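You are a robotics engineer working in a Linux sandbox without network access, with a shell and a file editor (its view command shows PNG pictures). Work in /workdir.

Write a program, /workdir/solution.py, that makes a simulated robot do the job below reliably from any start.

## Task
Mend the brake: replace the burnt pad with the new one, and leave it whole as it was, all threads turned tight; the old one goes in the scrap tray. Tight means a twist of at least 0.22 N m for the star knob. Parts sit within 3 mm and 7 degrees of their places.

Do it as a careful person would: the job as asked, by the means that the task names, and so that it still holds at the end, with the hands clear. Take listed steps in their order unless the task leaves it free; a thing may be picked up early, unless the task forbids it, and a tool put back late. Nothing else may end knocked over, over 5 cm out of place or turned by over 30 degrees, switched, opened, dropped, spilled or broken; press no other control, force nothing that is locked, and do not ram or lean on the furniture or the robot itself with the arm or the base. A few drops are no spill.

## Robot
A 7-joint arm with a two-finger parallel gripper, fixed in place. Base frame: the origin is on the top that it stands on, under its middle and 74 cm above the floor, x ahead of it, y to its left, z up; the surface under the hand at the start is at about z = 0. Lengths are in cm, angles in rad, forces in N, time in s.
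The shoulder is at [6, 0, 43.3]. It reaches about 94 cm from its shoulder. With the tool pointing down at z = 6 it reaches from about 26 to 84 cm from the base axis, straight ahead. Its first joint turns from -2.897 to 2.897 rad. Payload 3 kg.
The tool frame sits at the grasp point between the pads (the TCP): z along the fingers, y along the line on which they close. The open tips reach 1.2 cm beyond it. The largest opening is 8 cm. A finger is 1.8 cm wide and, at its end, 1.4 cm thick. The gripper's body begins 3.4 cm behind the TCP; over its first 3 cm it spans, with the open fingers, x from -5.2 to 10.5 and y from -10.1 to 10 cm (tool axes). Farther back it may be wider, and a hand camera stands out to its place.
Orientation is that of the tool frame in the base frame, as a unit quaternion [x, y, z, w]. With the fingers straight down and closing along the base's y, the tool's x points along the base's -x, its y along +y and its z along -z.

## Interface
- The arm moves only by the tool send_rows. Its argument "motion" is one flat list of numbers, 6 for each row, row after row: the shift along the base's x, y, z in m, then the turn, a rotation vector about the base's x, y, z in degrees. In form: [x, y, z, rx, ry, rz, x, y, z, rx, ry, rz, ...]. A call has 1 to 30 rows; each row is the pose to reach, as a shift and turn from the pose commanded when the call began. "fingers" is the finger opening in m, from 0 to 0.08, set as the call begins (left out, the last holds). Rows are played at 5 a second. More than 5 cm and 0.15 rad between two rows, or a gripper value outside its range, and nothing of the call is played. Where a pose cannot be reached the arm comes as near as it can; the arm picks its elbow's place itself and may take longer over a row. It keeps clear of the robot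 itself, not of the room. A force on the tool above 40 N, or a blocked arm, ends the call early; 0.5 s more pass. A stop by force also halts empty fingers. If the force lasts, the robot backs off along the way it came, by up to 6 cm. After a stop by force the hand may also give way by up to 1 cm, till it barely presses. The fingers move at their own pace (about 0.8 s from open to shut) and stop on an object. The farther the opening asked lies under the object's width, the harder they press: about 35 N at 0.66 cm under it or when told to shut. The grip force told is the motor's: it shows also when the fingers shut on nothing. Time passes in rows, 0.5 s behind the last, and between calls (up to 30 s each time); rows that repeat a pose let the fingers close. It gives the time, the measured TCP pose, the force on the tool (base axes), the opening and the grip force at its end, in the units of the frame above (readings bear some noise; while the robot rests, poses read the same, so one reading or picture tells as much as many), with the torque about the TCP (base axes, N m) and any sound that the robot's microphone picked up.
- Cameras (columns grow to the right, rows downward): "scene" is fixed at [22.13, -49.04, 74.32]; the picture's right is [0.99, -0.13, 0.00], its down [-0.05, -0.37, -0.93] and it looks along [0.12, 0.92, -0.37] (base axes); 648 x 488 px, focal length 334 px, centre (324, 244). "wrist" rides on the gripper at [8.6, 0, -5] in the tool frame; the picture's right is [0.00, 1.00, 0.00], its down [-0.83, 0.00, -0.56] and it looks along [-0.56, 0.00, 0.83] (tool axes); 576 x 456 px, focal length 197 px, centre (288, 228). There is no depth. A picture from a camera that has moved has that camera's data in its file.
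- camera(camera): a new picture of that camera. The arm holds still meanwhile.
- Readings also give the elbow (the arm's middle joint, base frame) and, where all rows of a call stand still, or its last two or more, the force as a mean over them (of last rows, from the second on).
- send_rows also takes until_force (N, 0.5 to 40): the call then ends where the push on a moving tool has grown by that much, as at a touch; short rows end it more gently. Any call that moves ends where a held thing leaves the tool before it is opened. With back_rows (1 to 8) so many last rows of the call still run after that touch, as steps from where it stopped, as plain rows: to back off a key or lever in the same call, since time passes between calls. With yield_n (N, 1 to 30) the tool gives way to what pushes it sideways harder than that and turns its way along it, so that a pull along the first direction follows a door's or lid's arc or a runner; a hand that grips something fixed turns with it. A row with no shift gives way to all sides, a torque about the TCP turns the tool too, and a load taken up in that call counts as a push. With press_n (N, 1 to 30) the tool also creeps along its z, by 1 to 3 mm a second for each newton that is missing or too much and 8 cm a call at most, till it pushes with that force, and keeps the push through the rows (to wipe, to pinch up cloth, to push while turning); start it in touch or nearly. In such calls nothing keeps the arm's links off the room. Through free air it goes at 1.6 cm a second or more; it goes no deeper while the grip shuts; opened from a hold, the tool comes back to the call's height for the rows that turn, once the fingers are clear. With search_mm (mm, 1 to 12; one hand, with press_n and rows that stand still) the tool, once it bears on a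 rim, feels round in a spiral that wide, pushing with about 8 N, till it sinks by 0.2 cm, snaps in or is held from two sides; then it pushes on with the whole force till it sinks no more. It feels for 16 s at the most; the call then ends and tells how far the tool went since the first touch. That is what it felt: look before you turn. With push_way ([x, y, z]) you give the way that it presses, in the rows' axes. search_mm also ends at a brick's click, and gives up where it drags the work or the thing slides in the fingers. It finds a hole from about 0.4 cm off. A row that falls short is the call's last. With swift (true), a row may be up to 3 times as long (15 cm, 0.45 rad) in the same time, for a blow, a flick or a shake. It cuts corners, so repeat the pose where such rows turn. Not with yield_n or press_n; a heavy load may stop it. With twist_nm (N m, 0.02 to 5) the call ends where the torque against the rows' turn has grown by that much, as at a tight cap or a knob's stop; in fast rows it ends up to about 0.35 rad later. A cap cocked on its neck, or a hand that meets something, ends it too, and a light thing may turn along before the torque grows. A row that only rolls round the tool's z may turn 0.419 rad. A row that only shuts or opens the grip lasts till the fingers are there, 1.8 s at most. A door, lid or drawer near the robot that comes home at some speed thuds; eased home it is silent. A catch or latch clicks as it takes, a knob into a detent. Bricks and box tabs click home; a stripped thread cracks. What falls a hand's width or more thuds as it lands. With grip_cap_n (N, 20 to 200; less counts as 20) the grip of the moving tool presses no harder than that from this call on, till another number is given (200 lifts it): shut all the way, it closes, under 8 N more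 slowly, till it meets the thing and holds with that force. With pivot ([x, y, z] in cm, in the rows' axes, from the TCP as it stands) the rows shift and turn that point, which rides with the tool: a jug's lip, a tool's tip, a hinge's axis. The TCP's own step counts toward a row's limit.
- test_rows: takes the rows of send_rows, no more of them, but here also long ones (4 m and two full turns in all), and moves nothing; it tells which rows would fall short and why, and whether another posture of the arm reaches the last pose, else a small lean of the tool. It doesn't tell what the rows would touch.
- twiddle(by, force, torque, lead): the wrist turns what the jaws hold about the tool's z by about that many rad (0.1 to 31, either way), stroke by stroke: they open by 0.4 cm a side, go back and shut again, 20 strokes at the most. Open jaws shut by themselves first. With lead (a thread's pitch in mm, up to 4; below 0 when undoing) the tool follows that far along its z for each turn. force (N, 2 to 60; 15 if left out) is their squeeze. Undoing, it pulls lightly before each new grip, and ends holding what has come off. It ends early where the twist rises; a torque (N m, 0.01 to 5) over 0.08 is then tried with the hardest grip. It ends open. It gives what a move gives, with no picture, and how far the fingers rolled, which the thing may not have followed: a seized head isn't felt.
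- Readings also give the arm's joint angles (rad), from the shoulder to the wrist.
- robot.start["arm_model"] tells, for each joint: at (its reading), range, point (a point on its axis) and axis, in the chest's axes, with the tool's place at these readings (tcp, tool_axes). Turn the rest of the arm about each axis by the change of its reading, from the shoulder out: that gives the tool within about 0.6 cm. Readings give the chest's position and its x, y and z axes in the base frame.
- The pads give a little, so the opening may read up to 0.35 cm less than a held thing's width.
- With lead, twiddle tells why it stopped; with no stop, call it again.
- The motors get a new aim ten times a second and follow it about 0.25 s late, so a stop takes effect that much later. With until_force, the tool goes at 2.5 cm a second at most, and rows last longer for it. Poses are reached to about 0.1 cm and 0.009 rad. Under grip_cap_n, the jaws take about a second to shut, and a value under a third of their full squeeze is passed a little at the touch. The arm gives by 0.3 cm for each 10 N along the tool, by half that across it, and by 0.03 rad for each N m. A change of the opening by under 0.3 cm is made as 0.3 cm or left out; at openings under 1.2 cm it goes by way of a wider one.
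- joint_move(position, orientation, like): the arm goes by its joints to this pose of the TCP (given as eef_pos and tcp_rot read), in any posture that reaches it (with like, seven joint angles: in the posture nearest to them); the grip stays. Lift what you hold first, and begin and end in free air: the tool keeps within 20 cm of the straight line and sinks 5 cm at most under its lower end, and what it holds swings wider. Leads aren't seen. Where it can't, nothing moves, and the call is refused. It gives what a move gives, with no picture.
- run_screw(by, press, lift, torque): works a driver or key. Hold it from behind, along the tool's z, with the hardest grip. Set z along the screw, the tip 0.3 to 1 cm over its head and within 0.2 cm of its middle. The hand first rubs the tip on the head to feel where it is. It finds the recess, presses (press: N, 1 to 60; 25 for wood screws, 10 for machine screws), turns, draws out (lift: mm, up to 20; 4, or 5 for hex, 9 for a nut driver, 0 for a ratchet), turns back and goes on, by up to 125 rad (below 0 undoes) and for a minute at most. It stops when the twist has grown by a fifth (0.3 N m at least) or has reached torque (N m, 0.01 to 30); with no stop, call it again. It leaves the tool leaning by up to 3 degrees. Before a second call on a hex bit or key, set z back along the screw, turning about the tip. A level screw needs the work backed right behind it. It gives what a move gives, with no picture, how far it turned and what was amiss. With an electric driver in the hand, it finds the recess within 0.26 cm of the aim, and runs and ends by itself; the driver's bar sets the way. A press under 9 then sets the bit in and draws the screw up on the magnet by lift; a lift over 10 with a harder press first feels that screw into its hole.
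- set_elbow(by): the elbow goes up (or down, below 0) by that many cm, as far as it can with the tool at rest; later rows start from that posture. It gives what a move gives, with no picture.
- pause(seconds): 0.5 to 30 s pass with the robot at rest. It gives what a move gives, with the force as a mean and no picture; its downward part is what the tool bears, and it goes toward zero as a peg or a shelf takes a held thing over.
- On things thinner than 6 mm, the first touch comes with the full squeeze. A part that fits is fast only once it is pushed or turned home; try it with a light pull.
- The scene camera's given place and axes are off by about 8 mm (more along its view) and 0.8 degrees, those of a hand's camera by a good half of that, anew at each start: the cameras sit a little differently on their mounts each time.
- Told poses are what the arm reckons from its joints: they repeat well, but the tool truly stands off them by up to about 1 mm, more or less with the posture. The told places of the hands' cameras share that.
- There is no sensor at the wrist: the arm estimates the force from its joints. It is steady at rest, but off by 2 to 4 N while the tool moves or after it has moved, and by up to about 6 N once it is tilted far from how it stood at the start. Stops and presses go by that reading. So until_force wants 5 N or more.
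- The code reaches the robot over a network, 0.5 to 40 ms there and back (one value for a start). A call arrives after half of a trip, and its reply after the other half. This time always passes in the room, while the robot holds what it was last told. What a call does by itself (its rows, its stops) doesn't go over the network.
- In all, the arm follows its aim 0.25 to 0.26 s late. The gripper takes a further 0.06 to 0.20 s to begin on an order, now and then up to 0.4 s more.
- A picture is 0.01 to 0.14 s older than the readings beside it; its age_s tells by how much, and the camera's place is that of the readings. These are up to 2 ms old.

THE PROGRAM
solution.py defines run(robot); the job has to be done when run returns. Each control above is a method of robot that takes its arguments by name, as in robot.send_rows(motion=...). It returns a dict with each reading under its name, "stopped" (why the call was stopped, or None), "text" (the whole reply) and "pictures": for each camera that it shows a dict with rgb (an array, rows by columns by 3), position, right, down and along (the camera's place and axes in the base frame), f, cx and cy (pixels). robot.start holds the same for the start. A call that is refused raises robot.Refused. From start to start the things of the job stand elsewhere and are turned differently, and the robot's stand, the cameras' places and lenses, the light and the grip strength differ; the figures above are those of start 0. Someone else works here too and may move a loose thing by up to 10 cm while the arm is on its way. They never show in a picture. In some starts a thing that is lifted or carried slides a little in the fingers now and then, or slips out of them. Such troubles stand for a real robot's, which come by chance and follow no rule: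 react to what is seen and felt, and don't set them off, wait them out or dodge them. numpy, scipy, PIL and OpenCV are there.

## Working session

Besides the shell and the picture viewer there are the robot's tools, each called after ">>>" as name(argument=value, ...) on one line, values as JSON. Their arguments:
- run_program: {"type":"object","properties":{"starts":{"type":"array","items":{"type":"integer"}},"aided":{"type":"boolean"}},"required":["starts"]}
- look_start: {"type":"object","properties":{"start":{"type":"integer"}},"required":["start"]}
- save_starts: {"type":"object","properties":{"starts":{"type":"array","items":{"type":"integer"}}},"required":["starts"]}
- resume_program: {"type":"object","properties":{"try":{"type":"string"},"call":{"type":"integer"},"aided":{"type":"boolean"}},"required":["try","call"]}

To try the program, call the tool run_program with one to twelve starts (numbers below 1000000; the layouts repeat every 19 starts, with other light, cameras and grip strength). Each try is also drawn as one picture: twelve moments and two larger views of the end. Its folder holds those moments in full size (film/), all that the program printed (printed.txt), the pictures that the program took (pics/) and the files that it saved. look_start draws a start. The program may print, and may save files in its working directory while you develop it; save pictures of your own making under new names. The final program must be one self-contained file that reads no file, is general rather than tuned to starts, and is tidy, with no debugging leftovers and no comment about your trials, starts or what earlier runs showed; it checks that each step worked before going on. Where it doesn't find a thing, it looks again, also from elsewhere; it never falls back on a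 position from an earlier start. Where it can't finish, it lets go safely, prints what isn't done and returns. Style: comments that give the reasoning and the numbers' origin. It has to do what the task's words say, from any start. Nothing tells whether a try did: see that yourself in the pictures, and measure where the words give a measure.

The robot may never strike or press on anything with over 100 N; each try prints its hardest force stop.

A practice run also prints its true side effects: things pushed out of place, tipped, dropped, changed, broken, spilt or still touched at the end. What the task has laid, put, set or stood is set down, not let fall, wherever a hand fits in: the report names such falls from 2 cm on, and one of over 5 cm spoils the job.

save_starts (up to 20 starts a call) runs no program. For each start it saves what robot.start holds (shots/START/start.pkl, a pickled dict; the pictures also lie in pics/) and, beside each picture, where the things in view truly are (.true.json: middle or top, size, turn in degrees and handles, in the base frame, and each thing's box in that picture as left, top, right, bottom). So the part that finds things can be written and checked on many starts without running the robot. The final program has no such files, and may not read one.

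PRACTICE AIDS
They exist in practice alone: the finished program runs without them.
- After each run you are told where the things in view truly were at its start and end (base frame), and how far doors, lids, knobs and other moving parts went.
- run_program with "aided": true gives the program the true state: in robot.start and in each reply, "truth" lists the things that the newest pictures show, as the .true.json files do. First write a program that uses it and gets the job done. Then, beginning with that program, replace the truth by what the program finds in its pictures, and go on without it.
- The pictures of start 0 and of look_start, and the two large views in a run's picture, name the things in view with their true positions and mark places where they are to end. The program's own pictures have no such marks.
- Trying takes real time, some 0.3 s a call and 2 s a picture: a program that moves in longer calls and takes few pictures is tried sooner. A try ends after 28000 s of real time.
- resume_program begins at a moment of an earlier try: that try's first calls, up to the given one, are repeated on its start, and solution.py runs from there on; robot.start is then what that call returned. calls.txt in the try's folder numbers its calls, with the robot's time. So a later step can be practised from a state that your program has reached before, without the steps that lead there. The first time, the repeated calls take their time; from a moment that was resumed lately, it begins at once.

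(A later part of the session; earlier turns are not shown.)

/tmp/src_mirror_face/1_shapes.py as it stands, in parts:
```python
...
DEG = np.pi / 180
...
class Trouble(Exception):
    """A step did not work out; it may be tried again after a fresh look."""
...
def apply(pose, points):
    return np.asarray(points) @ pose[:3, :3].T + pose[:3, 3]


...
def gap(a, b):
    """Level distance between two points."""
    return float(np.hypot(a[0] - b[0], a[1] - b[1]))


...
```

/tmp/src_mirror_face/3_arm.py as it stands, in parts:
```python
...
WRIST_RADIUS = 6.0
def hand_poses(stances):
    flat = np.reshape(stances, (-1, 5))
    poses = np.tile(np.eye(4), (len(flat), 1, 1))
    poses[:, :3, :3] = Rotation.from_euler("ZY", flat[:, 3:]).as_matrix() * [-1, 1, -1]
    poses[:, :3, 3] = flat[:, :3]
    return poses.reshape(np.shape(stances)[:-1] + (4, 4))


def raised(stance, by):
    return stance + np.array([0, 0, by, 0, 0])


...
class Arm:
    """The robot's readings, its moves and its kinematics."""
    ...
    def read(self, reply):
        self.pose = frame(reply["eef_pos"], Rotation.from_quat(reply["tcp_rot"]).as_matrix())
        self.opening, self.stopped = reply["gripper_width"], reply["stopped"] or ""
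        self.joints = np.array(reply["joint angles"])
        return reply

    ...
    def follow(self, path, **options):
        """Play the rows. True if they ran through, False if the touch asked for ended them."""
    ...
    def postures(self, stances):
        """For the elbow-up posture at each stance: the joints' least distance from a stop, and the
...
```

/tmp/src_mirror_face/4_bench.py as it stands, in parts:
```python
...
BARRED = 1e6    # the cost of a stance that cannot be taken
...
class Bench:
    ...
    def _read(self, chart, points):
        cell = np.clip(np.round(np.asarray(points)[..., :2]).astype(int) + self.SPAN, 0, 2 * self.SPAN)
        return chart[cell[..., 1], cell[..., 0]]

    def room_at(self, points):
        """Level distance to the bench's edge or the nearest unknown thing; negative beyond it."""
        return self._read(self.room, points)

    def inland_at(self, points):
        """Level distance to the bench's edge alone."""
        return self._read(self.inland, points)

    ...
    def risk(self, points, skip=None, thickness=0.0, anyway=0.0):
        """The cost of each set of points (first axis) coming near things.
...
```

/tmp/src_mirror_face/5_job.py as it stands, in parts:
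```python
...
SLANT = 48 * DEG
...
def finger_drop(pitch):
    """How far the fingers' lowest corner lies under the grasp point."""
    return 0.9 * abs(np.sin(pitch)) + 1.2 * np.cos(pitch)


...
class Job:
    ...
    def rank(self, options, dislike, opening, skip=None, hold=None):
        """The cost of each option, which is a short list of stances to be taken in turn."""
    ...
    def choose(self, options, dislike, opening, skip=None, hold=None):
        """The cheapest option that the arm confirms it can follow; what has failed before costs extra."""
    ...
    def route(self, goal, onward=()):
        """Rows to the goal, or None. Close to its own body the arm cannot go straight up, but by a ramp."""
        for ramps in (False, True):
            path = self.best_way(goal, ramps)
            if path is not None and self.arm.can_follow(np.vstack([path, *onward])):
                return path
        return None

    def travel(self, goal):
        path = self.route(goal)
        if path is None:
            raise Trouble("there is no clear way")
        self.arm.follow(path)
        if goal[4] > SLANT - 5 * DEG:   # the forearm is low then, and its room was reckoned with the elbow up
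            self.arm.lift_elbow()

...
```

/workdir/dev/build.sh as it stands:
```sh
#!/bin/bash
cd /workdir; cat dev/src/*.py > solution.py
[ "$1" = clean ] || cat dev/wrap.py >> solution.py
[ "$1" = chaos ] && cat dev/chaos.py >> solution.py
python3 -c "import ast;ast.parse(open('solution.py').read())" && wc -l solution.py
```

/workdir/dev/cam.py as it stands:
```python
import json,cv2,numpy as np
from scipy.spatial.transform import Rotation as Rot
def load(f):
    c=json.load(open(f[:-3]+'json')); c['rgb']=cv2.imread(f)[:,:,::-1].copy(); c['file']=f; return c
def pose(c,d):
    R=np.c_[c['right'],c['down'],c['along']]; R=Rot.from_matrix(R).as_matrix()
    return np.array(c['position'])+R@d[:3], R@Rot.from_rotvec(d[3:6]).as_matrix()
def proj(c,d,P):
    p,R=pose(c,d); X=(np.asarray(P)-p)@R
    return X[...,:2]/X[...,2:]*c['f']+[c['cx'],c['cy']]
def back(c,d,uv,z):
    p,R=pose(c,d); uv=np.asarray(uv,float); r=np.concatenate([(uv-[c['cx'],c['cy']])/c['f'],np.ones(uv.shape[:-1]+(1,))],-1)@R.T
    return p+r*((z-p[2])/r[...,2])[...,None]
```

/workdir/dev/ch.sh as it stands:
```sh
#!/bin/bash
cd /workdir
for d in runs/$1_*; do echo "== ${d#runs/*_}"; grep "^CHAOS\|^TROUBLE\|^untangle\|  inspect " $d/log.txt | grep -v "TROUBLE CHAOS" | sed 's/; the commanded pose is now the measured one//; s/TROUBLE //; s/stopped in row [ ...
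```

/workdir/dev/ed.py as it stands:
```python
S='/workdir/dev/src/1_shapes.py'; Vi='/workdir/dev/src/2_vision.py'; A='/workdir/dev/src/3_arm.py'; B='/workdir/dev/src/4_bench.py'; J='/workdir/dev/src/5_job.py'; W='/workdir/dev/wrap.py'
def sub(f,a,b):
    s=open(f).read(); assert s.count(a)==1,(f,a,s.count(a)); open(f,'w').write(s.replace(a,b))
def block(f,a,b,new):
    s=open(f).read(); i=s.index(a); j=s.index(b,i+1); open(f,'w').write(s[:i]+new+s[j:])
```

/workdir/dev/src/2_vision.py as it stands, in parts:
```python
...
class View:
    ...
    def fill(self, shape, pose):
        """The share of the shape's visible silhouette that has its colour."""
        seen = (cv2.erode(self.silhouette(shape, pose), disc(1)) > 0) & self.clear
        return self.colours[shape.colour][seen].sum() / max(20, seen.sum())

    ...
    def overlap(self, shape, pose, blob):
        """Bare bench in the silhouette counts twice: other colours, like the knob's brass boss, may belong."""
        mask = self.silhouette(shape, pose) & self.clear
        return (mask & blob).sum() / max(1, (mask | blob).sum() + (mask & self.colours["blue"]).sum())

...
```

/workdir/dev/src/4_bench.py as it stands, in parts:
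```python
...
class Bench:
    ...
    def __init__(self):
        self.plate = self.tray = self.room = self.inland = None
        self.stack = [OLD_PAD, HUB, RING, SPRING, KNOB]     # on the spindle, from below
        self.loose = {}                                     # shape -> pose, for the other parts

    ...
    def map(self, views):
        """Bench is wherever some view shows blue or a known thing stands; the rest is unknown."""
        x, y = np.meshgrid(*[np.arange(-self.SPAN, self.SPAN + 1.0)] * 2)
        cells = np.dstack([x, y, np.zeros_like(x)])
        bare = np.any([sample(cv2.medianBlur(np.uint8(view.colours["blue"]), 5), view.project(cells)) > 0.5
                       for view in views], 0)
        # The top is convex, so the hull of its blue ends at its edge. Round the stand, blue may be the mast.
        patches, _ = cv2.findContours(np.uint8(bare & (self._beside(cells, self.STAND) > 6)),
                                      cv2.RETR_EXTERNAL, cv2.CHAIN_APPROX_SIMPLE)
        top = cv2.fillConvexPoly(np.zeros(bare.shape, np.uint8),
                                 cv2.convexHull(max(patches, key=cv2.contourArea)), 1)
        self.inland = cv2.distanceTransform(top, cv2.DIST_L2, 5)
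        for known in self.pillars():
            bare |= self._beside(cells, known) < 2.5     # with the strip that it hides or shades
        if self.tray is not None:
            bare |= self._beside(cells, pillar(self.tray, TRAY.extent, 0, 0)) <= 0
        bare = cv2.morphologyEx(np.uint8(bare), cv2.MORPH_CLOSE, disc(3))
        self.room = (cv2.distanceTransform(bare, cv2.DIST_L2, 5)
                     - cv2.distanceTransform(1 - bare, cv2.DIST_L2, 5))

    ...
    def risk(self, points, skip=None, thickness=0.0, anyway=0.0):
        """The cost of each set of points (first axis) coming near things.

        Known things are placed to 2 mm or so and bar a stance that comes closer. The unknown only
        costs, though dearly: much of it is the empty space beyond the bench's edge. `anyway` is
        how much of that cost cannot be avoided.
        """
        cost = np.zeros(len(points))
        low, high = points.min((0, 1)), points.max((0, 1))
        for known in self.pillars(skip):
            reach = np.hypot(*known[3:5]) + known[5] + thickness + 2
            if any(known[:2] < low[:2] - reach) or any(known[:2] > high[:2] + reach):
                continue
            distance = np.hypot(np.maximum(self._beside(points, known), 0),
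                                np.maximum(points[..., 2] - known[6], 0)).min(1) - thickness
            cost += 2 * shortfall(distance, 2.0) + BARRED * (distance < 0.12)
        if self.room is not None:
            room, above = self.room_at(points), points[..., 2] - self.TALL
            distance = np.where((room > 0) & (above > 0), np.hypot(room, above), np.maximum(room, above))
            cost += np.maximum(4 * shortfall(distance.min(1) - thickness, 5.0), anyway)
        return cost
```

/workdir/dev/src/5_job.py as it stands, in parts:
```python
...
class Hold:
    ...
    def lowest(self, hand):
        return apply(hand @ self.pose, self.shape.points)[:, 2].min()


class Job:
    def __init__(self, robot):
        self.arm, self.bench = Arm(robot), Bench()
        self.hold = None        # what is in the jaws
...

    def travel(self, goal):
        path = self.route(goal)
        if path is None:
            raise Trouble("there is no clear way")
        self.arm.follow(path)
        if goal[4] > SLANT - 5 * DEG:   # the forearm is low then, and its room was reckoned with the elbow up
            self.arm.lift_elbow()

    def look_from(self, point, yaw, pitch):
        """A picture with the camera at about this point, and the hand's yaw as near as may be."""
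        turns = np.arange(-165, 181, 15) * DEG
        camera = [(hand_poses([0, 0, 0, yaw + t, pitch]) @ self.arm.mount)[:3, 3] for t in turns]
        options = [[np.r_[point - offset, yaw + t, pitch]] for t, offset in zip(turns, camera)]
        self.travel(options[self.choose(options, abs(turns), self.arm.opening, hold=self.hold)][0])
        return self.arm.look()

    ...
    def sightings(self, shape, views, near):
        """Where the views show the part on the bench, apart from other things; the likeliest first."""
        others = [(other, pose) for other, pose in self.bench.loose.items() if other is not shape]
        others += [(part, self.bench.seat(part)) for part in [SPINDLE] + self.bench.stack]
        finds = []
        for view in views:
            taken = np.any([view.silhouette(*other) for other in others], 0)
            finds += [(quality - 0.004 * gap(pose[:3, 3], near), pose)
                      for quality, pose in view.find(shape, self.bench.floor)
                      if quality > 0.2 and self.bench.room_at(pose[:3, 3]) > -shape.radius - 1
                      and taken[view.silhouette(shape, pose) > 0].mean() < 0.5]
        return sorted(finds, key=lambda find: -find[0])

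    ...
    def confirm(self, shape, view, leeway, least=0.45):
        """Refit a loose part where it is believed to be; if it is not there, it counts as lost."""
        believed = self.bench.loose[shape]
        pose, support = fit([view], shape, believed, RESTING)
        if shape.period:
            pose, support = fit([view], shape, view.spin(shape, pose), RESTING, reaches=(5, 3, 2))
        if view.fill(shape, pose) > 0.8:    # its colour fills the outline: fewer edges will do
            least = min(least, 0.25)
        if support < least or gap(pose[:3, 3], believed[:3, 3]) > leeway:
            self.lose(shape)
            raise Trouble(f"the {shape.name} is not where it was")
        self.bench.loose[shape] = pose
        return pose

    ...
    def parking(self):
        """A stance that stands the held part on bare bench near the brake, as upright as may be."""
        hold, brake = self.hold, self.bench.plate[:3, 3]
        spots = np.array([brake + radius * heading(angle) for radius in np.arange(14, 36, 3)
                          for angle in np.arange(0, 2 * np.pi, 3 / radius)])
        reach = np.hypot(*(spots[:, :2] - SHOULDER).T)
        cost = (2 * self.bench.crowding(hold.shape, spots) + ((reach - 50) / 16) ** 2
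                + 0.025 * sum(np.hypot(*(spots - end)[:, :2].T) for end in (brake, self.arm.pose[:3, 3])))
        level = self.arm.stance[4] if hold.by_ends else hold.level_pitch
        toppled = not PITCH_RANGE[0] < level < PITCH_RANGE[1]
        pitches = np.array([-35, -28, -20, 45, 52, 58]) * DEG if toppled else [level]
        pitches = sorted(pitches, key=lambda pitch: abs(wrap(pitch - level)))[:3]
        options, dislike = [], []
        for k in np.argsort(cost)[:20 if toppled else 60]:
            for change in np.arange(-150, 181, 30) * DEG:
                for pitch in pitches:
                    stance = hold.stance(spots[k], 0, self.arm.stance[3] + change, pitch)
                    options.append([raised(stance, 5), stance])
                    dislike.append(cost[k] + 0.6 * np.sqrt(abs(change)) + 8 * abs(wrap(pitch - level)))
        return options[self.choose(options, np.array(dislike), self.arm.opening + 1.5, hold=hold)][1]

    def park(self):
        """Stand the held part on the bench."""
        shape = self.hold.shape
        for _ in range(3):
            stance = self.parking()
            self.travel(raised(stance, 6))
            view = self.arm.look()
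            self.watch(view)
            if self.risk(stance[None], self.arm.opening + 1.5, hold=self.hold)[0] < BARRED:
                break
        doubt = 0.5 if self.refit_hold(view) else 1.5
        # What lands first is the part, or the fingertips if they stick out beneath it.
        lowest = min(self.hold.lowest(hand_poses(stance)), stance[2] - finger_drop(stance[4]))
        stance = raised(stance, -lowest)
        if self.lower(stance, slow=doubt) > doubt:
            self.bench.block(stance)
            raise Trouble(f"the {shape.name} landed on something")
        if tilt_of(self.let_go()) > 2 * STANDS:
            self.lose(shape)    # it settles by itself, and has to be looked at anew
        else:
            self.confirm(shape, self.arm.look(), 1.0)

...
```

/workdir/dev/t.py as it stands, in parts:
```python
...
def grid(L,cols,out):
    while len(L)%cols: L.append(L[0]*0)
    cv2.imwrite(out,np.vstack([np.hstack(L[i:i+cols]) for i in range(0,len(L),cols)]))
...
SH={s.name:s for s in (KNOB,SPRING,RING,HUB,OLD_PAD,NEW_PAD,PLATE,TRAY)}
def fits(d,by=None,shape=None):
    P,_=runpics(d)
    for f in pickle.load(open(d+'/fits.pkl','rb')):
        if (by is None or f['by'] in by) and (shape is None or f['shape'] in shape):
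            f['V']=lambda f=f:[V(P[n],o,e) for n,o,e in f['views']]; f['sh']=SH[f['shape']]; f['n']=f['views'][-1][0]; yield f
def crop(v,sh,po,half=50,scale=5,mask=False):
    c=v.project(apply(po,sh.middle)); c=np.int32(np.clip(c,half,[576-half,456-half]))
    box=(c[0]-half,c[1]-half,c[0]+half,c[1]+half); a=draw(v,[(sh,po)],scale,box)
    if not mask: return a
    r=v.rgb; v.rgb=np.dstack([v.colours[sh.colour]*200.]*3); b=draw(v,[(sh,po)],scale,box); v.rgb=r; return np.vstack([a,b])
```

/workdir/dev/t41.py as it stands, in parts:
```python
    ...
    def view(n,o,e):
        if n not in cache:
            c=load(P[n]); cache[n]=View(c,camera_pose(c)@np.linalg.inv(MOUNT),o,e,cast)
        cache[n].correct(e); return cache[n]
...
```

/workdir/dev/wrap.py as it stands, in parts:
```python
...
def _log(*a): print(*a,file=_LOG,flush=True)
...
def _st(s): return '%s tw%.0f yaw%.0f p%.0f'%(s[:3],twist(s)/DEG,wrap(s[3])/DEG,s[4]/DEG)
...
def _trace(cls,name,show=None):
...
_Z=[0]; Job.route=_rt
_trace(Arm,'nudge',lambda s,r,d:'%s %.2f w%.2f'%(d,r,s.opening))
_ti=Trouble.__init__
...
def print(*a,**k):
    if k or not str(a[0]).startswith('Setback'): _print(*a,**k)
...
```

```bash
cd /workdir; python3 - <<'EOF'
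exec(open('dev/ed.py').read())
sub(B,'''        self.plate = self.tray = self.room = self.inland = None
''','''        self.plate = self.tray = self.room = self.inland = self.heights = None
''')
sub(B,'''        self.inland = cv2.distanceTransform(top, cv2.DIST_L2, 5)
''','''        self.inland = cv2.distanceTransform(top, cv2.DIST_L2, 5)
        # Along an edge away from the robot there may be a wall.
        self.heights = np.where((self.inland < 3) & (np.hypot(x, y) > 60), 200.0, self.TALL)
''')
sub(B,'''points[..., 2] - self.TALL
''','''points[..., 2] - self._read(self.heights, points)
''')
sub(J,'''        self.travel(options[self.choose(options, abs(turns), self.arm.opening, hold=self.hold)][0])
''','''        # No picture is worth reaching into the unknown; that costs 6 at a depth of 1 cm.
        dislike = abs(turns) + BARRED * (self.rank(options, 0.0, self.arm.opening, hold=self.hold) > 6)
        self.travel(options[self.choose(options, dislike, self.arm.opening, hold=self.hold)][0])
''')
sub(J,'''                      if quality > 0.2 and self.bench.room_at(pose[:3, 3]) > -shape.radius - 1
''','''                      if quality > 0.2 and self.bench.inland_at(pose[:3, 3]) > 0
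                      and self.bench.room_at(pose[:3, 3]) > -shape.radius - 1
''')
sub(J,'''    def travel(self, goal):
        path = self.route(goal)
        if path is None:
            raise Trouble("there is no clear way")
        self.arm.follow(path)
''','''    def travel(self, goal):
        """Go to the goal; slowly and by feel, if hand or wrist come within 0.7 cm (cost 3) of the unknown."""
        path = self.route(goal)
        if path is None:
            raise Trouble("there is no clear way")
        cost = max(self.risk(path, self.arm.opening).max(),
                   self.bench.risk(self.arm.postures(path)[1], thickness=WRIST_RADIUS).max())
        if not self.arm.follow(path, **({"until_force": 15} if cost > 3 else {})):
            raise Trouble("the arm touched something")
''')
sub(W,'''_trace(Arm,'nudge',''','''_follow=Arm.follow
def _fl(self,path,**k):
    if k.get('until_force')==15 and len(path)>1 and gap(path[0],path[-1])>1: _log('GUARDED',_st(path[0]),'->',_st(path[-1]))
    return _follow(self,path,**k)
Arm.follow=_fl
_trace(Arm,'nudge',''')
EOF
awk 'length>110{print FILENAME": "FNR": "length}' dev/src/*.py; dev/build.sh chaos
```

```text
dev/src/2_vision.py: 220: 111
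1945 solution.py
```

>>> run_program(starts=[2122,2123,2124,2125,2126,2127,2128,2129,2130,2131], aided=true)

```text
start 2122: the program ran to its end; ended at 1209 s after 548 calls; force stops 0; side effects: none; picture: runs/069_start2122/film.png
truly, at the start (base frame, cm): new pad middle [54.1, -9.8, 0.5], turned -31.0 degrees; brake hub middle [55.0, -20.5, 5.6], turned -180.0 degrees; brass thrust ring middle [55.0, -20.5, 7.7], turned -180.0 degrees; yellow spring middle [55.0, -20.5, 9.8], turned -180.0 degrees; star knob middle [55.0, -20.5, 12.6], turned -180.0 degrees; burnt pad middle [55.0, -20.5, 3.4], turned -180.0 degrees; scrap tray top [28.0, -25.0, 0.3], turned 0.0 degrees; scrap tray middle [28.0, -25.0, 1.5], turned 180.0 degrees
truly, at the end (base frame, cm): new pad middle [55.0, -20.5, 3.4], turned 1.0 degrees; brake hub middle [54.9, -20.5, 5.6], turned 10.0 degrees; brass thrust ring middle [55.0, -20.5, 7.7], turned -147.0 degrees; yellow spring middle [55.1, -20.5, 9.8], turned -179.0 degrees; star knob middle [55.0, -20.5, 12.6], turned 176.0 degrees; burnt pad middle [28.1, -25.0, 0.9], turned 29.0 degrees; scrap tray top [28.0, -25.0, 0.3], turned 0.0 degrees; leaflet middle [80.7, -50.5, 13.3], turned 163.0 degrees; scrap tray middle [28.0, -25.0, 1.5], turned -180.0 degrees
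The brake is mended.

start 2123: the program ran to its end; ended at 1026 s after 458 calls; force stops 0; side effects: none; picture: runs/069_start2123/film.png
truly, at the start (base frame, cm): new pad middle [30.4, 18.6, 0.5], turned -138.0 degrees; brake hub middle [55.0, 15.5, 5.6], turned 0.0 degrees; brass thrust ring middle [55.0, 15.5, 7.7], turned 0.0 degrees; yellow spring middle [55.0, 15.5, 9.8], turned 0.0 degrees; star knob middle [55.0, 15.5, 12.6], turned 0.0 degrees; burnt pad middle [55.0, 15.5, 3.4], turned 0.0 degrees; scrap tray top [82.0, 20.0, 0.3], turned 180.0 degrees; leaflet middle [40.4, 50.2, 13.3], turned 18.0 degrees
truly, at the end (base frame, cm): new pad middle [55.0, 15.5, 3.4], turned -90.0 degrees; brake hub middle [55.0, 15.4, 5.6], turned 1.0 degrees; brass thrust ring middle [55.0, 15.4, 7.7], turned 1.0 degrees; yellow spring middle [55.0, 15.4, 9.8], turned 156.0 degrees; star knob middle [55.0, 15.5, 12.6], turned 149.0 degrees; burnt pad middle [82.1, 19.8, 0.9], turned -98.0 degrees; scrap tray top [82.0, 20.0, 0.3], turned 180.0 degrees; scrap tray middle [82.0, 20.0, 1.5], turned 0.0 degrees; leaflet middle [40.4, 50.2, 13.3], turned 18.0 degrees
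The brake is mended.

start 2124: the program ran to its end; ended at 1269 s after 776 calls; force stops 0; side effects: brk thrust is still touched; picture: runs/069_start2124/film.png
truly, at the start (base frame, cm): new pad middle [23.5, 52.3, 0.5], turned -3.0 degrees; brake hub middle [10.5, 55.0, 5.6], turned -90.0 degrees; brass thrust ring middle [10.5, 55.0, 7.7], turned -90.0 degrees; yellow spring middle [10.5, 55.0, 9.8], turned -90.0 degrees; star knob middle [10.5, 55.0, 12.6], turned -90.0 degrees; burnt pad middle [10.5, 55.0, 3.4], turned -90.0 degrees; scrap tray top [15.0, 28.0, 0.3], turned 90.0 degrees; scrap tray middle [15.0, 28.0, 1.5], turned -90.0 degrees
truly, at the end (base frame, cm): new pad middle [10.5, 55.0, 3.5], turned 0.0 degrees; brake hub middle [10.4, 55.0, 5.6], turned -90.0 degrees; brass thrust ring middle [32.9, 29.3, 44.1], turned -15.0 degrees; yellow spring middle [22.8, 39.4, 1.1], turned -108.0 degrees; star knob middle [28.4, 40.6, 1.3], turned -110.0 degrees; burnt pad middle [15.2, 28.6, 0.9], turned 66.0 degrees; scrap tray top [15.0, 28.0, 0.3], turned 90.0 degrees
Not done: the thrust ring is not fitted; the spring is not fitted; the star knob is not fitted

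start 2125: the program ran to its end; ended at 1099 s after 481 calls; force stops 0; side effects: none; picture: runs/069_start2125/film.png
truly, at the start (base frame, cm): new pad middle [19.2, 68.4, 0.5], turned -7.0 degrees; brake hub middle [15.5, 55.0, 5.6], turned -90.0 degrees; brass thrust ring middle [15.5, 55.0, 7.7], turned -90.0 degrees; yellow spring middle [15.5, 55.0, 9.8], turned -90.0 degrees; star knob middle [15.5, 55.0, 12.6], turned -90.0 degrees; burnt pad middle [15.5, 55.0, 3.4], turned -90.0 degrees; scrap tray top [20.0, 28.0, 0.3], turned 90.0 degrees; scrap tray middle [20.0, 28.0, 1.5], turned -90.0 degrees
truly, at the end (base frame, cm): brake hub middle [15.5, 55.0, 5.6], turned -3.0 degrees; star knob middle [15.5, 55.0, 12.6], turned -147.0 degrees; burnt pad middle [20.6, 28.0, 0.9], turned 150.0 degrees; scrap tray top [20.0, 28.0, 0.3], turned 90.0 degrees; scrap tray middle [20.0, 28.0, 1.5], turned -90.0 degrees
The brake is mended.

start 2126: the program ran to its end; ended at 705 s after 339 calls; force stops 0; side effects: brk thrust is still touched; picture: runs/069_start2126/film.png
truly, at the start (base frame, cm): new pad middle [68.9, 33.1, 0.5], turned -164.0 degrees; brake hub middle [39.2, 24.4, 5.6], turned -135.0 degrees; brass thrust ring middle [39.2, 24.4, 7.7], turned -135.0 degrees; yellow spring middle [39.2, 24.4, 9.8], turned -135.0 degrees; star knob middle [39.2, 24.4, 12.6], turned -135.0 degrees; burnt pad middle [39.2, 24.4, 3.4], turned -135.0 degrees; scrap tray top [23.3, 2.1, 0.3], turned 45.0 degrees
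truly, at the end (base frame, cm): new pad middle [39.3, 24.4, 3.5], turned 135.0 degrees; brake hub middle [39.3, 24.4, 5.6], turned -135.0 degrees; brass thrust ring middle [34.7, 27.4, 44.1], turned -57.0 degrees; yellow spring middle [55.1, 30.3, 1.6], turned -136.0 degrees; star knob middle [49.8, 15.2, 1.3], turned -159.0 degrees; burnt pad middle [24.2, 2.0, 0.9], turned 104.0 degrees; scrap tray top [23.3, 2.1, 0.3], turned 45.0 degrees
Not done: the thrust ring is not fitted; the spring is not fitted; the star knob is not fitted

start 2127: the program ran to its end; ended at 1232 s after 590 calls; force stops 0; side effects: none; picture: runs/069_start2127/film.png
truly, at the start (base frame, cm): new pad middle [27.2, 73.1, 0.5], turned -112.0 degrees; brake hub middle [15.5, 55.0, 5.6], turned -90.0 degrees; brass thrust ring middle [15.5, 55.0, 7.7], turned -90.0 degrees; yellow spring middle [15.5, 55.0, 9.8], turned -90.0 degrees; star knob middle [15.5, 55.0, 12.6], turned -90.0 degrees; burnt pad middle [15.5, 55.0, 3.4], turned -90.0 degrees; scrap tray top [20.0, 28.0, 0.3], turned 90.0 degrees; scrap tray middle [20.0, 28.0, 1.5], turned -90.0 degrees
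truly, at the end (base frame, cm): new pad middle [15.5, 55.0, 3.4], turned -90.0 degrees; brake hub middle [15.5, 55.0, 5.6], turned -68.0 degrees; brass thrust ring middle [15.5, 55.0, 7.7], turned 148.0 degrees; yellow spring middle [15.5, 55.0, 9.8], turned 150.0 degrees; star knob middle [15.5, 55.0, 12.6], turned -150.0 degrees; burnt pad middle [20.1, 28.1, 0.9], turned 166.0 degrees; scrap tray top [20.0, 28.0, 0.3], turned 90.0 degrees; scrap tray middle [20.0, 28.0, 1.5], turned -90.0 degrees; leaflet middle [48.9, 78.9, 13.3], turned -84.0 degrees
The brake is mended.

start 2128: the program ran to its end; ended at 1197 s after 514 calls; force stops 0; side effects: none; picture: runs/069_start2128/film.png
truly, at the start (base frame, cm): new pad middle [28.4, 62.7, 0.5], turned 165.0 degrees; brake hub middle [15.5, 55.0, 5.6], turned -90.0 degrees; brass thrust ring middle [15.5, 55.0, 7.7], turned -90.0 degrees; yellow spring middle [15.5, 55.0, 9.8], turned -90.0 degrees; star knob middle [15.5, 55.0, 12.6], turned -90.0 degrees; burnt pad middle [15.5, 55.0, 3.4], turned -90.0 degrees; scrap tray top [20.0, 28.0, 0.3], turned 90.0 degrees; scrap tray middle [20.0, 28.0, 1.5], turned -90.0 degrees
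truly, at the end (base frame, cm): brake hub middle [15.4, 55.0, 5.6], turned 95.0 degrees; yellow spring middle [15.5, 54.9, 9.8], turned -98.0 degrees; star knob middle [15.5, 55.0, 12.6], turned 92.0 degrees; burnt pad middle [20.6, 28.1, 0.9], turned 123.0 degrees; scrap tray top [20.0, 28.0, 0.3], turned 90.0 degrees; scrap tray middle [20.0, 28.0, 1.5], turned -90.0 degrees
The brake is mended.

start 2129: the program ran to its end; ended at 1042 s after 455 calls; force stops 0; side effects: none; picture: runs/069_start2129/film.png
truly, at the start (base frame, cm): new pad middle [33.8, 62.3, 0.5], turned 151.0 degrees; brake hub middle [20.5, 45.0, 5.6], turned -90.0 degrees; brass thrust ring middle [20.5, 45.0, 7.7], turned -90.0 degrees; yellow spring middle [20.5, 45.0, 9.8], turned -90.0 degrees; star knob middle [20.5, 45.0, 12.6], turned -90.0 degrees; burnt pad middle [20.5, 45.0, 3.4], turned -90.0 degrees; scrap tray top [25.0, 18.0, 0.3], turned 90.0 degrees; scrap tray middle [25.0, 18.0, 1.5], turned -90.0 degrees
truly, at the end (base frame, cm): new pad middle [20.5, 45.0, 3.4], turned 90.0 degrees; brake hub middle [20.5, 45.0, 5.6], turned -92.0 degrees; brass thrust ring middle [20.5, 45.1, 7.7], turned -103.0 degrees; yellow spring middle [20.5, 45.1, 9.8], turned -105.0 degrees; star knob middle [20.5, 45.0, 12.6], turned 149.0 degrees; burnt pad middle [25.6, 18.1, 0.9], turned 67.0 degrees; scrap tray top [25.0, 18.0, 0.3], turned 90.0 degrees; scrap tray middle [25.0, 18.0, 1.5], turned -90.0 degrees; leaflet middle [52.3, 72.5, 13.3], turned -94.0 degrees
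The brake is mended.

start 2130: the program ran to its end; ended at 1166 s after 520 calls; force stops 0; side effects: none; picture: runs/069_start2130/film.png
truly, at the start (base frame, cm): new pad middle [18.9, 65.8, 0.5], turned -72.0 degrees; brake hub middle [20.5, 50.0, 5.6], turned -90.0 degrees; brass thrust ring middle [20.5, 50.0, 7.7], turned -90.0 degrees; yellow spring middle [20.5, 50.0, 9.8], turned -90.0 degrees; star knob middle [20.5, 50.0, 12.6], turned -90.0 degrees; burnt pad middle [20.5, 50.0, 3.4], turned -90.0 degrees; scrap tray top [25.0, 23.0, 0.3], turned 90.0 degrees; scrap tray middle [25.0, 23.0, 1.5], turned -90.0 degrees
truly, at the end (base frame, cm): brake hub middle [20.5, 50.0, 5.6], turned 0.0 degrees; yellow spring middle [20.5, 50.0, 9.8], turned -90.0 degrees; star knob middle [20.5, 50.0, 12.6], turned -151.0 degrees; burnt pad middle [25.1, 23.0, 0.9], turned 14.0 degrees; scrap tray top [25.0, 23.0, 0.3], turned 90.0 degrees; scrap tray middle [25.0, 23.0, 1.5], turned -90.0 degrees; leaflet middle [54.3, 75.9, 13.3], turned -98.0 degrees
The brake is mended.

start 2131: the program ran to its end; ended at 940 s after 352 calls; force stops 0; side effects: none; picture: runs/069_start2131/film.png
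truly, at the start (base frame, cm): new pad middle [27.9, 44.3, 0.5], turned 109.0 degrees; brake hub middle [10.5, 50.0, 5.6], turned -90.0 degrees; brass thrust ring middle [10.5, 50.0, 7.7], turned -90.0 degrees; yellow spring middle [10.5, 50.0, 9.8], turned -90.0 degrees; star knob middle [10.5, 50.0, 12.6], turned -90.0 degrees; burnt pad middle [10.5, 50.0, 3.4], turned -90.0 degrees; scrap tray top [15.0, 23.0, 0.3], turned 90.0 degrees
truly, at the end (base frame, cm): brake hub middle [10.5, 49.9, 5.6], turned -103.0 degrees; yellow spring middle [10.5, 50.1, 9.8], turned -16.0 degrees; star knob middle [10.5, 50.0, 12.6], turned -142.0 degrees; burnt pad middle [14.9, 26.1, 0.9], turned -137.0 degrees; scrap tray top [14.9, 23.1, 0.3], turned 90.0 degrees; leaflet middle [29.8, 85.1, 13.3], turned -91.0 degrees; scrap tray middle [14.9, 23.1, 1.5], turned -90.0 degrees
The brake is mended.
```

```bash
cd /workdir; dev/ch.sh 069; grep -c GUARDED runs/069_*/log.txt | tr '\n' ' '; grep -h GUARDED runs/069_*/log.txt | head -20
```

```text
start2122: drop knob z18; t0/0; topple ring; t90/90; drop hub z18; untangle; t0/0; the new pad is not where it was 0.00; t0/0; drop new pad z14; t0/0; the ring is not where it was 0.38; t90/90; the ring is not where it was 0.45; t90/90; t0/0;
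start2123: drop spring z18; t90/90; drop new pad z17; t0/0; drop hub z15; t0/0;
start2124: drop spring z17; t90/90; topple ring; t90/90; topple burnt pad; t90/90; the burnt pad is not where it was 0.35; t90/90; the burnt pad is not where it was 0.24; t90/90; the burnt pad is not where it was 0.31; untangle; t90/90; the burnt pad is not where it was 0.37; t90/90; the burnt pad is not where it was 0.37; t90/90; the burnt pad is not where it was 0.37; untangle; t90/90; the burnt pad is not where it was 0.41; t90/90; the burnt pad is not where it was 0.39; t90/90; drop burnt pad z7; untangle; t0/180; the ring is not where it was 0.36; t90/90; nostance; untangle; nostance; untangle; nostance; untangle; nostance; untangle; nostance;
start2125: nostance; topple ring; t90/90; drop hub z18; t0/0; t0/180; the knob is not where it was 0.00; t0/0;
start2126: topple ring; nostance; NONE [46.8, 39.3, 1.6] y-114.0 t90; t90/90; nostance; untangle; nostance; untangle; nostance; untangle; nostance; untangle; nostance;
start2127: nostance; topple ring; t90/90; drop hub z18; t0/0; SLIP; t0/0; the ring is not where it was 0.37; t90/90; the ring is not where it was 0.30; t90/90; the ring is not where it was 0.43; untangle; t90/90; t0/180;
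start2128: the ring is not where it was 0.36; t0/0; SLIP; t0/0; SLIP; t0/0; drop spring z16; t0/0; drop knob z18; t40/40;
start2129: drop ring z17; t0/0; topple hub; t111/111; t0/0; the knob is not where it was 0.00; t0/0;
start2130: topple ring; SLIP; t0/0; the hub is not where it was 0.28; t0/0; the knob is not where it was 0.00; t0/0; drop knob z16; t90/90; t0/0;
start2131: drop hub z18; t0/0;
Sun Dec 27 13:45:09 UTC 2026
runs/069_start2122/log.txt:1 runs/069_start2123/log.txt:0 runs/069_start2124/log.txt:2 runs/069_start2125/log.txt:2 runs/069_start2126/log.txt:0 runs/069_start2127/log.txt:2 runs/069_start2128/log.txt:3 runs/069_start2129/log.txt:0 runs/069_start2130/log.txt:1 runs/069_start2131/log.txt:0 GUARDED [ 40.88 -11.01   8.07] tw75 yaw58 p60 -> [42.48 -8.81 31.12] tw69 yaw55 p34
GUARDED [-7.19 57.71  6.8 ] tw33 yaw135 p-24 -> [-8.6  57.65  6.8 ] tw71 yaw175 p60
GUARDED [-8.55 57.67  8.22] tw71 yaw175 p60 -> [-9.34 53.81 31.01] tw132 yaw-122 p34
GUARDED [ 1.13 45.64  7.08] tw154 yaw-110 p-24 -> [-0.17 45.02  6.57] tw112 yaw-150 p60
GUARDED [-0.2  45.08  8.02] tw113 yaw-150 p60 -> [-3.14 46.55 31.04] tw70 yaw171 p34
GUARDED [ 1.15 45.75  6.96] tw154 yaw-110 p-24 -> [-0.1  45.09  6.62] tw112 yaw-150 p60
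GUARDED [-0.1  45.08  8.12] tw112 yaw-150 p60 -> [-3.01 46.56 31.07] tw70 yaw171 p34
GUARDED [-4.71 48.14 31.05] tw85 yaw-173 p34 -> [-0.83 53.07 11.09] tw-0 yaw97 p34
GUARDED [23.11 75.46 11.53] tw111 yaw-172 p34 -> [35.2  78.02  7.06] tw162 yaw-128 p30
GUARDED [35.32 78.07  7.47] tw163 yaw-128 p30 -> [35.31 37.38  8.12] tw120 yaw172 p52
GUARDED [ 3.58 49.25  6.94] tw131 yaw-136 p-24 -> [ 2.21 49.8   6.57] tw69 yaw164 p60
```

```bash
cd /workdir; for s in 2124 2126; do grep -v "pic$" runs/069_start$s/log.txt | awk '/^pick thrust/{buf=""} {buf=buf"\n"$0} END{print buf}' | head -48 | cut -c1-175; done
```

```text
pick thrust ring
   choose [39.93 37.15  1.63] tw-92 yaw-45 p-28 cost 2.25 (best 2.25) via z11
   #724 send_rows t1195 [32.08, 36.97, 11.12] F [2.8, 0.2, -0.9] w 5.15 0.2   
   confirm thrust ring [40.   37.22  1.6 ] y136.5 t90.0 s0.88 TRUE [39.9, 37.3, 1.6] y-134.0 t90
   #730 send_rows t1208 [40.11, 37.08, 2.13] F [0.7, 1.2, 0.7] w 5.15 0.1   
   #731 send_rows t1209 [40.08, 37.12, 1.64] F [1.3, 1.0, 0.6] w 5.15 0.1   
   lower 0.01
   #732 send_rows t1212 [40.08, 37.13, 1.65] F [1.3, 1.0, 0.7] w 3.1 32.4   [ 1.78  1.11 -0.68  2.12  0.55  0.35  1.56]
park
   #734 set_elbow t1216 [40.09, 37.13, 6.65] F [0.9, 0.4, -0.9] w 3.1 31.8   [ 1.59  0.83 -0.59  2.23 -0.12  0.35  2.  ]
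TROUBLE there is no clear stance within reach (last support 0.88)
recover
   #735 pause t1218 [40.07, 37.15, 6.64] F [1.1, 0.4, -1.0] w 3.1 31.7   
park
   #738 set_elbow t1222 [40.05, 37.17, 16.02] F [-0.2, 1.0, -2.3] w 3.1 32.3   [ 1.61  0.54 -0.66  2.31 -0.33  0.51  2.06]
TROUBLE there is no clear stance within reach (last support 0.88)
recover
   #739 pause t1224 [40.05, 37.17, 16.01] F [-0.1, 0.9, -2.2] w 3.1 31.8   
untangle
   #742 joint_move t1227 [35.58, 42.62, 44.12] F [-0.2, 0.7, -1.3] w 3.1 31.8   [ 1.58 -0.33 -0.62  2.48 -0.3   0.51  2.05]
   #743 joint_move t1230 [33.02, 29.48, 43.98] F [0.6, -0.3, -0.6] w 3.1 31.7   [ 0.81 -0.46  0.02  2.51  0.01  1.09 -0.01]
park
TROUBLE there is no clear stance within reach (last support 0.88)
recover
   #744 pause t1233 [33.02, 29.49, 43.98] F [0.6, -0.2, -0.7] w 3.1 32.2   
park
TROUBLE there is no clear stance within reach (last support 0.88)
recover
   #747 pause t1237 [33.02, 29.49, 43.97] F [0.6, -0.3, -0.6] w 3.1 31.1   
park
TROUBLE there is no clear stance within reach (last support 0.88)
recover
   #750 pause t1241 [33.01, 29.49, 43.96] F [0.3, -0.2, -0.2] w 3.1 32.2   
untangle
   #753 joint_move t1242 [33.02, 29.49, 44.0] F [-0.3, -0.4, -0.6] w 3.1 32.4   [ 0.81 -0.46  0.02  2.51  0.01  1.09 -0.01]
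   #754 joint_move t1243 [33.02, 29.49, 44.0] F [-0.2, -0.5, -0.5] w 3.1 31.9   [ 0.81 -0.46  0.02  2.51  0.01  1.09 -0.01]
park
TROUBLE there is no clear stance within reach (last support 0.88)
recover
   #755 pause t1246 [33.02, 29.49, 44.0] F [-0.3, -0.4, -0.6] w 3.1 32.0   
park
TROUBLE there is no clear stance within reach (last support 0.88)
recover
   #758 pause t1250 [33.02, 29.49, 44.0] F [-0.3, -0.5, -0.5] w 3.1 32.0   
park
TROUBLE there is no clear stance within reach (last support 0.88)
recover

pick thrust ring
   choose [46.85 39.2   1.63] tw-67 yaw-23 p-28 cost 2.10 (best 2.10) via z16
   #283 send_rows t628 [38.04, 35.6, 15.95] F [2.6, -1.2, -1.0] w 5.28 0.0   
   confirm thrust ring [46.96 39.15  1.6 ] y155.5 t90.0 s0.87 TRUE [46.8, 39.3, 1.6] y-114.0 t90
   #289 send_rows t640 [47.14, 39.12, 2.15] F [1.4, -0.2, 0.3] w 5.28 0.0   
   #290 send_rows t642 [47.13, 39.13, 1.63] F [0.2, -1.2, -0.3] w 5.28 0.1   
   lower -0.00
   #291 send_rows t644 [47.06, 39.05, 1.62] F [0.0, -0.9, -0.7] w 3.13 26.1   [ 1.44  1.04 -0.56  2.05 -0.09  0.12  1.65]
park
   #293 set_elbow t648 [47.08, 39.1, 6.61] F [-0.4, 0.2, -1.1] w 3.13 26.0   [ 1.33  0.85 -0.51  2.09 -0.51  0.22  1.91]
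TROUBLE there is no clear stance within reach (last support 0.87)
recover
   #294 pause t650 [47.07, 39.11, 6.61] F [-0.4, 0.2, -1.1] w 3.13 25.8   
park
   #297 set_elbow t653 [47.1, 39.11, 15.97] F [1.2, 0.4, -2.0] w 3.13 25.8   [ 1.34  0.58 -0.53  2.2  -0.56  0.36  1.86]
TROUBLE there is no clear stance within reach (last support 0.87)
recover
   #298 pause t655 [47.08, 39.13, 15.96] F [1.3, 0.6, -1.9] w 3.13 25.9   
park
   #301 set_elbow t658 [47.06, 39.16, 16.09] F [-0.4, -0.3, -1.2] w 3.13 26.3   [ 1.22  0.55 -0.41  2.18 -0.7   0.41  1.95]
TROUBLE there is no clear stance within reach (last support 0.87)
recover
   #302 pause t660 [47.06, 39.14, 16.07] F [-0.4, -0.3, -1.3] w 3.13 26.3   
untangle
   #305 joint_move t663 [45.06, 41.26, 44.06] F [-1.3, 2.7, -2.0] w 3.13 25.8   [ 1.2  -0.14 -0.39  2.38 -0.7   0.4   1.96]
   #306 joint_move t666 [34.93, 27.6, 43.99] F [0.2, -0.4, 0.2] w 3.13 26.0   [ 0.74 -0.46  0.02  2.52  0.01  1.09 -0.01]
park
TROUBLE there is no clear stance within reach (last support 0.87)
recover
   #307 pause t669 [34.95, 27.6, 43.99] F [0.2, -0.5, 0.0] w 3.13 26.7   
park
TROUBLE there is no clear stance within reach (last support 0.87)
recover
   #310 pause t673 [34.95, 27.6, 43.99] F [0.1, -0.4, 0.0] w 3.13 26.1   
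park
TROUBLE there is no clear stance within reach (last support 0.87)
recover
   #313 pause t677 [34.95, 27.6, 43.99] F [-0.1, -0.4, 0.1] w 3.13 26.3   
untangle
   #316 joint_move t678 [34.95, 27.6, 43.99] F [0.1, -0.4, 0.0] w 3.13 25.8   [ 0.74 -0.46  0.02  2.51  0.01  1.09 -0.  ]
   #317 joint_move t679 [34.95, 27.6, 43.99] F [0.1, -0.3, 0.1] w 3.13 26.0   [ 0.74 -0.46  0.02  2.51  0.01  1.09 -0.  ]
park
TROUBLE there is no clear stance within reach (last support 0.87)
recover
   #318 pause t682 [34.95, 27.6, 43.99] F [0.0, -0.4, 0.2] w 3.13 25.8   
park
TROUBLE there is no clear stance within reach (last support 0.87)
```

```bash
cd /workdir; python3 - <<'EOF'
exec(open('dev/ed.py').read())
sub(J,'''* DEG if toppled else [level]''','''* DEG if toppled else [min(level, SLANT)]''')
sub(J,'''                    stance = hold.stance(spots[k], 0, self.arm.stance[3] + change, pitch)
''','''                    stance = hold.landed(hold.stance(spots[k], 0, self.arm.stance[3] + change, pitch))
''')
sub(J,'''        # What lands first is the part, or the fingertips if they stick out beneath it.
        lowest = min(self.hold.lowest(hand_poses(stance)), stance[2] - finger_drop(stance[4]))
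        stance = raised(stance, -lowest)
''','''        stance = self.hold.landed(stance)
''')
sub(J,'''        return apply(hand @ self.pose, self.shape.points)[:, 2].min()
''','''        return apply(hand @ self.pose, self.shape.points)[:, 2].min()

    def landed(self, stance):
        """The stance at the height where the part meets the bench, or the fingertips if they stick out."""
        return raised(stance, -min(self.lowest(hand_poses(stance)), stance[2] - finger_drop(stance[4])))
''')
sub(Vi,'''"""Bare bench in the silhouette counts twice: other colours, like the knob's brass boss, may belong."""''','''"""Bench in the silhouette counts twice: other colours, like the knob's brass boss, may belong."""''')
EOF
awk 'length>110{print FILENAME": "FNR": "length}' dev/src/*.py
cat > dev/t57.py <<'EOF'
exec(open('/workdir/dev/t.py').read())
L=[]
for d in ('069_start2124','069_start2127','069_start2128','069_start2130','069_start2122'):
  n=0
  for f in fits('/workdir/runs/'+d,by=['confirm']):
    if 0.1<f['support']<0.45 and n<4:
        v=f['V']()[0]; n+=1; print(d[-4:],f['shape'],f['n'],'s%.2f fill %.2f'%(f['support'],v.fill(f['sh'],f['pose'])), apply(f['pose'],f['sh'].middle)-(f['truth']['centre'] if f['truth'] else np.nan)); L.append(crop(v,f['sh'],f['pose'],64,1.25,True))
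grid(L[:16],8,'/tmp/o.png')
EOF
python3 dev/t57.py
```

```text
2124 burnt pad 218 s0.31 fill 0.85 [-0.62  0.32 -0.1 ]
2124 burnt pad 261 s0.35 fill 0.55 [-0.65 -0.14 -0.05]
2124 burnt pad 301 s0.24 fill 0.56 [-0.81 -0.11 -0.05]
2124 burnt pad 340 s0.31 fill 0.50 [-0.78 -0.08 -0.05]
2127 thrust ring 352 s0.37 fill 0.40 [ 0.17 -0.03  0.  ]
2127 thrust ring 380 s0.30 fill 0.30 [ 0.16 -0.13  0.  ]
2127 thrust ring 409 s0.43 fill 0.42 [ 0.14 -0.08  0.  ]
2128 star knob 63 s0.41 fill 0.92 [-0.01  0.03 -0.05]
2128 thrust ring 115 s0.36 fill 0.68 [-0.09 -0.05 -0.05]
2128 star knob 419 s0.44 fill 0.93 [-0.01  0.05 -0.05]
2128 star knob 419 s0.43 fill 0.92 [-0.01  0.04 -0.05]
2130 hub 174 s0.28 fill 0.71 [-0.24 -0.03  0.  ]
2130 star knob 482 s0.34 fill 0.88 [ 0.05 -0.1  -0.05]
2130 star knob 482 s0.34 fill 0.88 [ 0.05 -0.09 -0.05]
2122 thrust ring 374 s0.38 fill 0.74 [-0.07  0.08  0.  ]
2122 thrust ring 396 s0.45 fill 0.69 [-0.07  0.28  0.  ]
```

View /tmp/o.png

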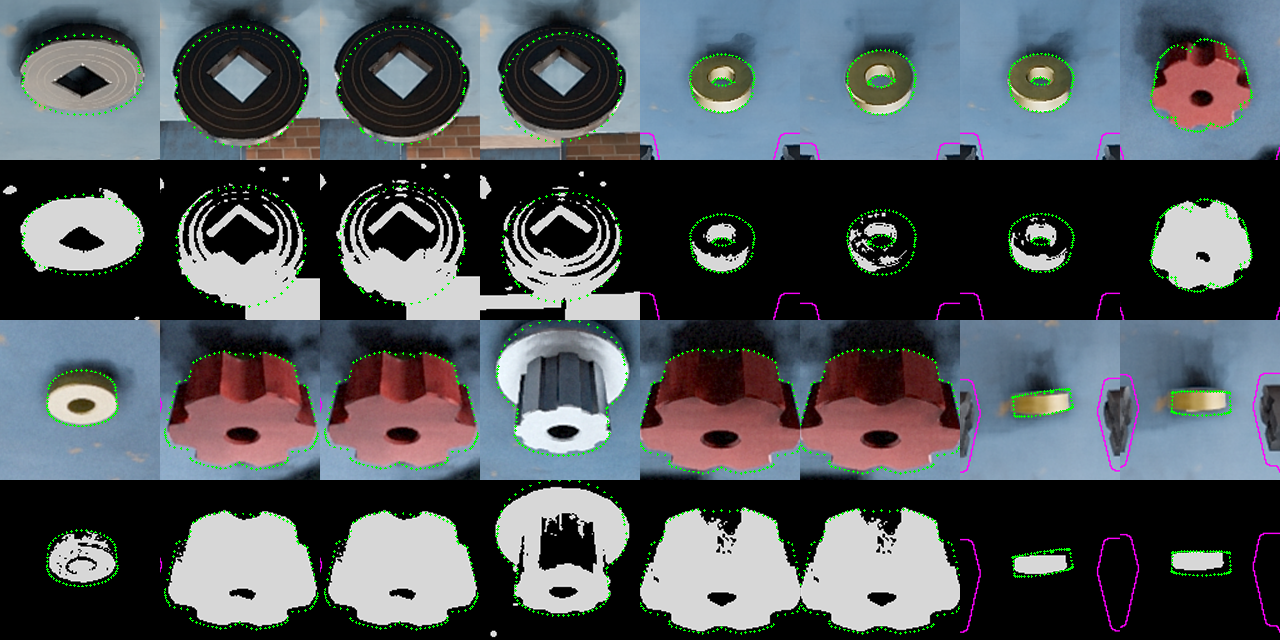

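```bash
cd /workdir; cat > dev/t58.py <<'EOF'
exec(open('/workdir/dev/t.py').read())
rows=[]
for d in sorted(glob.glob('/workdir/runs/05[0-9]_*')+glob.glob('/workdir/runs/06*')):
    if not os.path.exists(d+'/fits.pkl'): continue
    try: F=pickle.load(open(d+'/fits.pkl','rb'))
    except Exception: continue
    prev=None
    for f in F:
        if f['by']!='confirm': continue
        sh=SH[f['shape']]
        if sh.period and not f['kw']: prev=f['args'][0]; continue
        bel=prev if sh.period else f['args'][0]
        if f['support']<0.45:
            e=gap(apply(f['pose'],sh.middle),f['truth']['centre']) if f['truth'] else -1
            rows.append((f['support'],gap(f['pose'][:3,3],bel[:3,3]),e,sh.name[-4:],d[-8:]))
print(len(rows))
A=[r for r in rows if r[0]>=0.25 and r[1]<0.3]; print('accepted',len(A),'errors',np.sort([r[2] for r in A])[[0,1,2,-6,-5,-4,-3,-2,-1]])
print('truly off by >0.5:',sorted([('%.2f'%r[0],'%.2f'%r[1],'%.1f'%r[2],r[3]) for r in rows if r[2]>0.5 and r[0]>0.08]))
EOF
python3 dev/t58.py
```

```text
76
accepted 34 errors [ 0.01  0.03  0.05  0.34  0.34  0.4   0.45  0.76 19.95]
truly off by >0.5: [('0.24', '0.66', '0.8', ' pad'), ('0.26', '0.37', '0.6', 'hub'), ('0.29', '0.15', '20.0', 'ring'), ('0.31', '0.45', '0.6', ' pad'), ('0.31', '0.59', '0.7', ' pad'), ('0.31', '0.63', '0.8', ' pad'), ('0.35', '0.26', '0.8', ' pad'), ('0.35', '0.52', '0.6', ' pad'), ('0.35', '0.53', '0.7', ' pad'), ('0.35', '0.59', '0.7', ' pad'), ('0.37', '0.74', '0.9', ' pad'), ('0.37', '0.82', '1.0', ' pad'), ('0.37', '0.94', '1.1', ' pad'), ('0.39', '0.90', '1.1', ' pad'), ('0.41', '0.64', '0.6', 'hub'), ('0.41', '0.74', '0.9', ' pad'), ('0.43', '0.31', '0.7', ' pad'), ('0.43', '0.43', '0.7', ' pad'), ('0.43', '0.53', '0.6', 'hub'), ('0.43', '0.62', '0.8', ' pad'), ('0.43',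 '0.66', '0.6', ' pad'), ('0.43', '0.67', '0.7', ' pad'), ('0.44', '0.47', '0.6', ' pad')]
```

```bash
cd /workdir; python3 - <<'EOF'
exec(open('dev/ed.py').read())
sub(J,'''        if view.fill(shape, pose) > 0.8:    # its colour fills the outline: fewer edges will do
            least = min(least, 0.25)
        if support < least or gap(pose[:3, 3], believed[:3, 3]) > leeway:
''','''        moved = gap(pose[:3, 3], believed[:3, 3])
        # Fewer edges will do if they lie just where they should, or if its colour fills the outline.
        if moved < 0.3 or view.fill(shape, pose) > 0.8:
            least = min(least, 0.25)
        if support < least or moved > leeway:
''')
EOF
dev/build.sh chaos
```

```text
1949 solution.py
```

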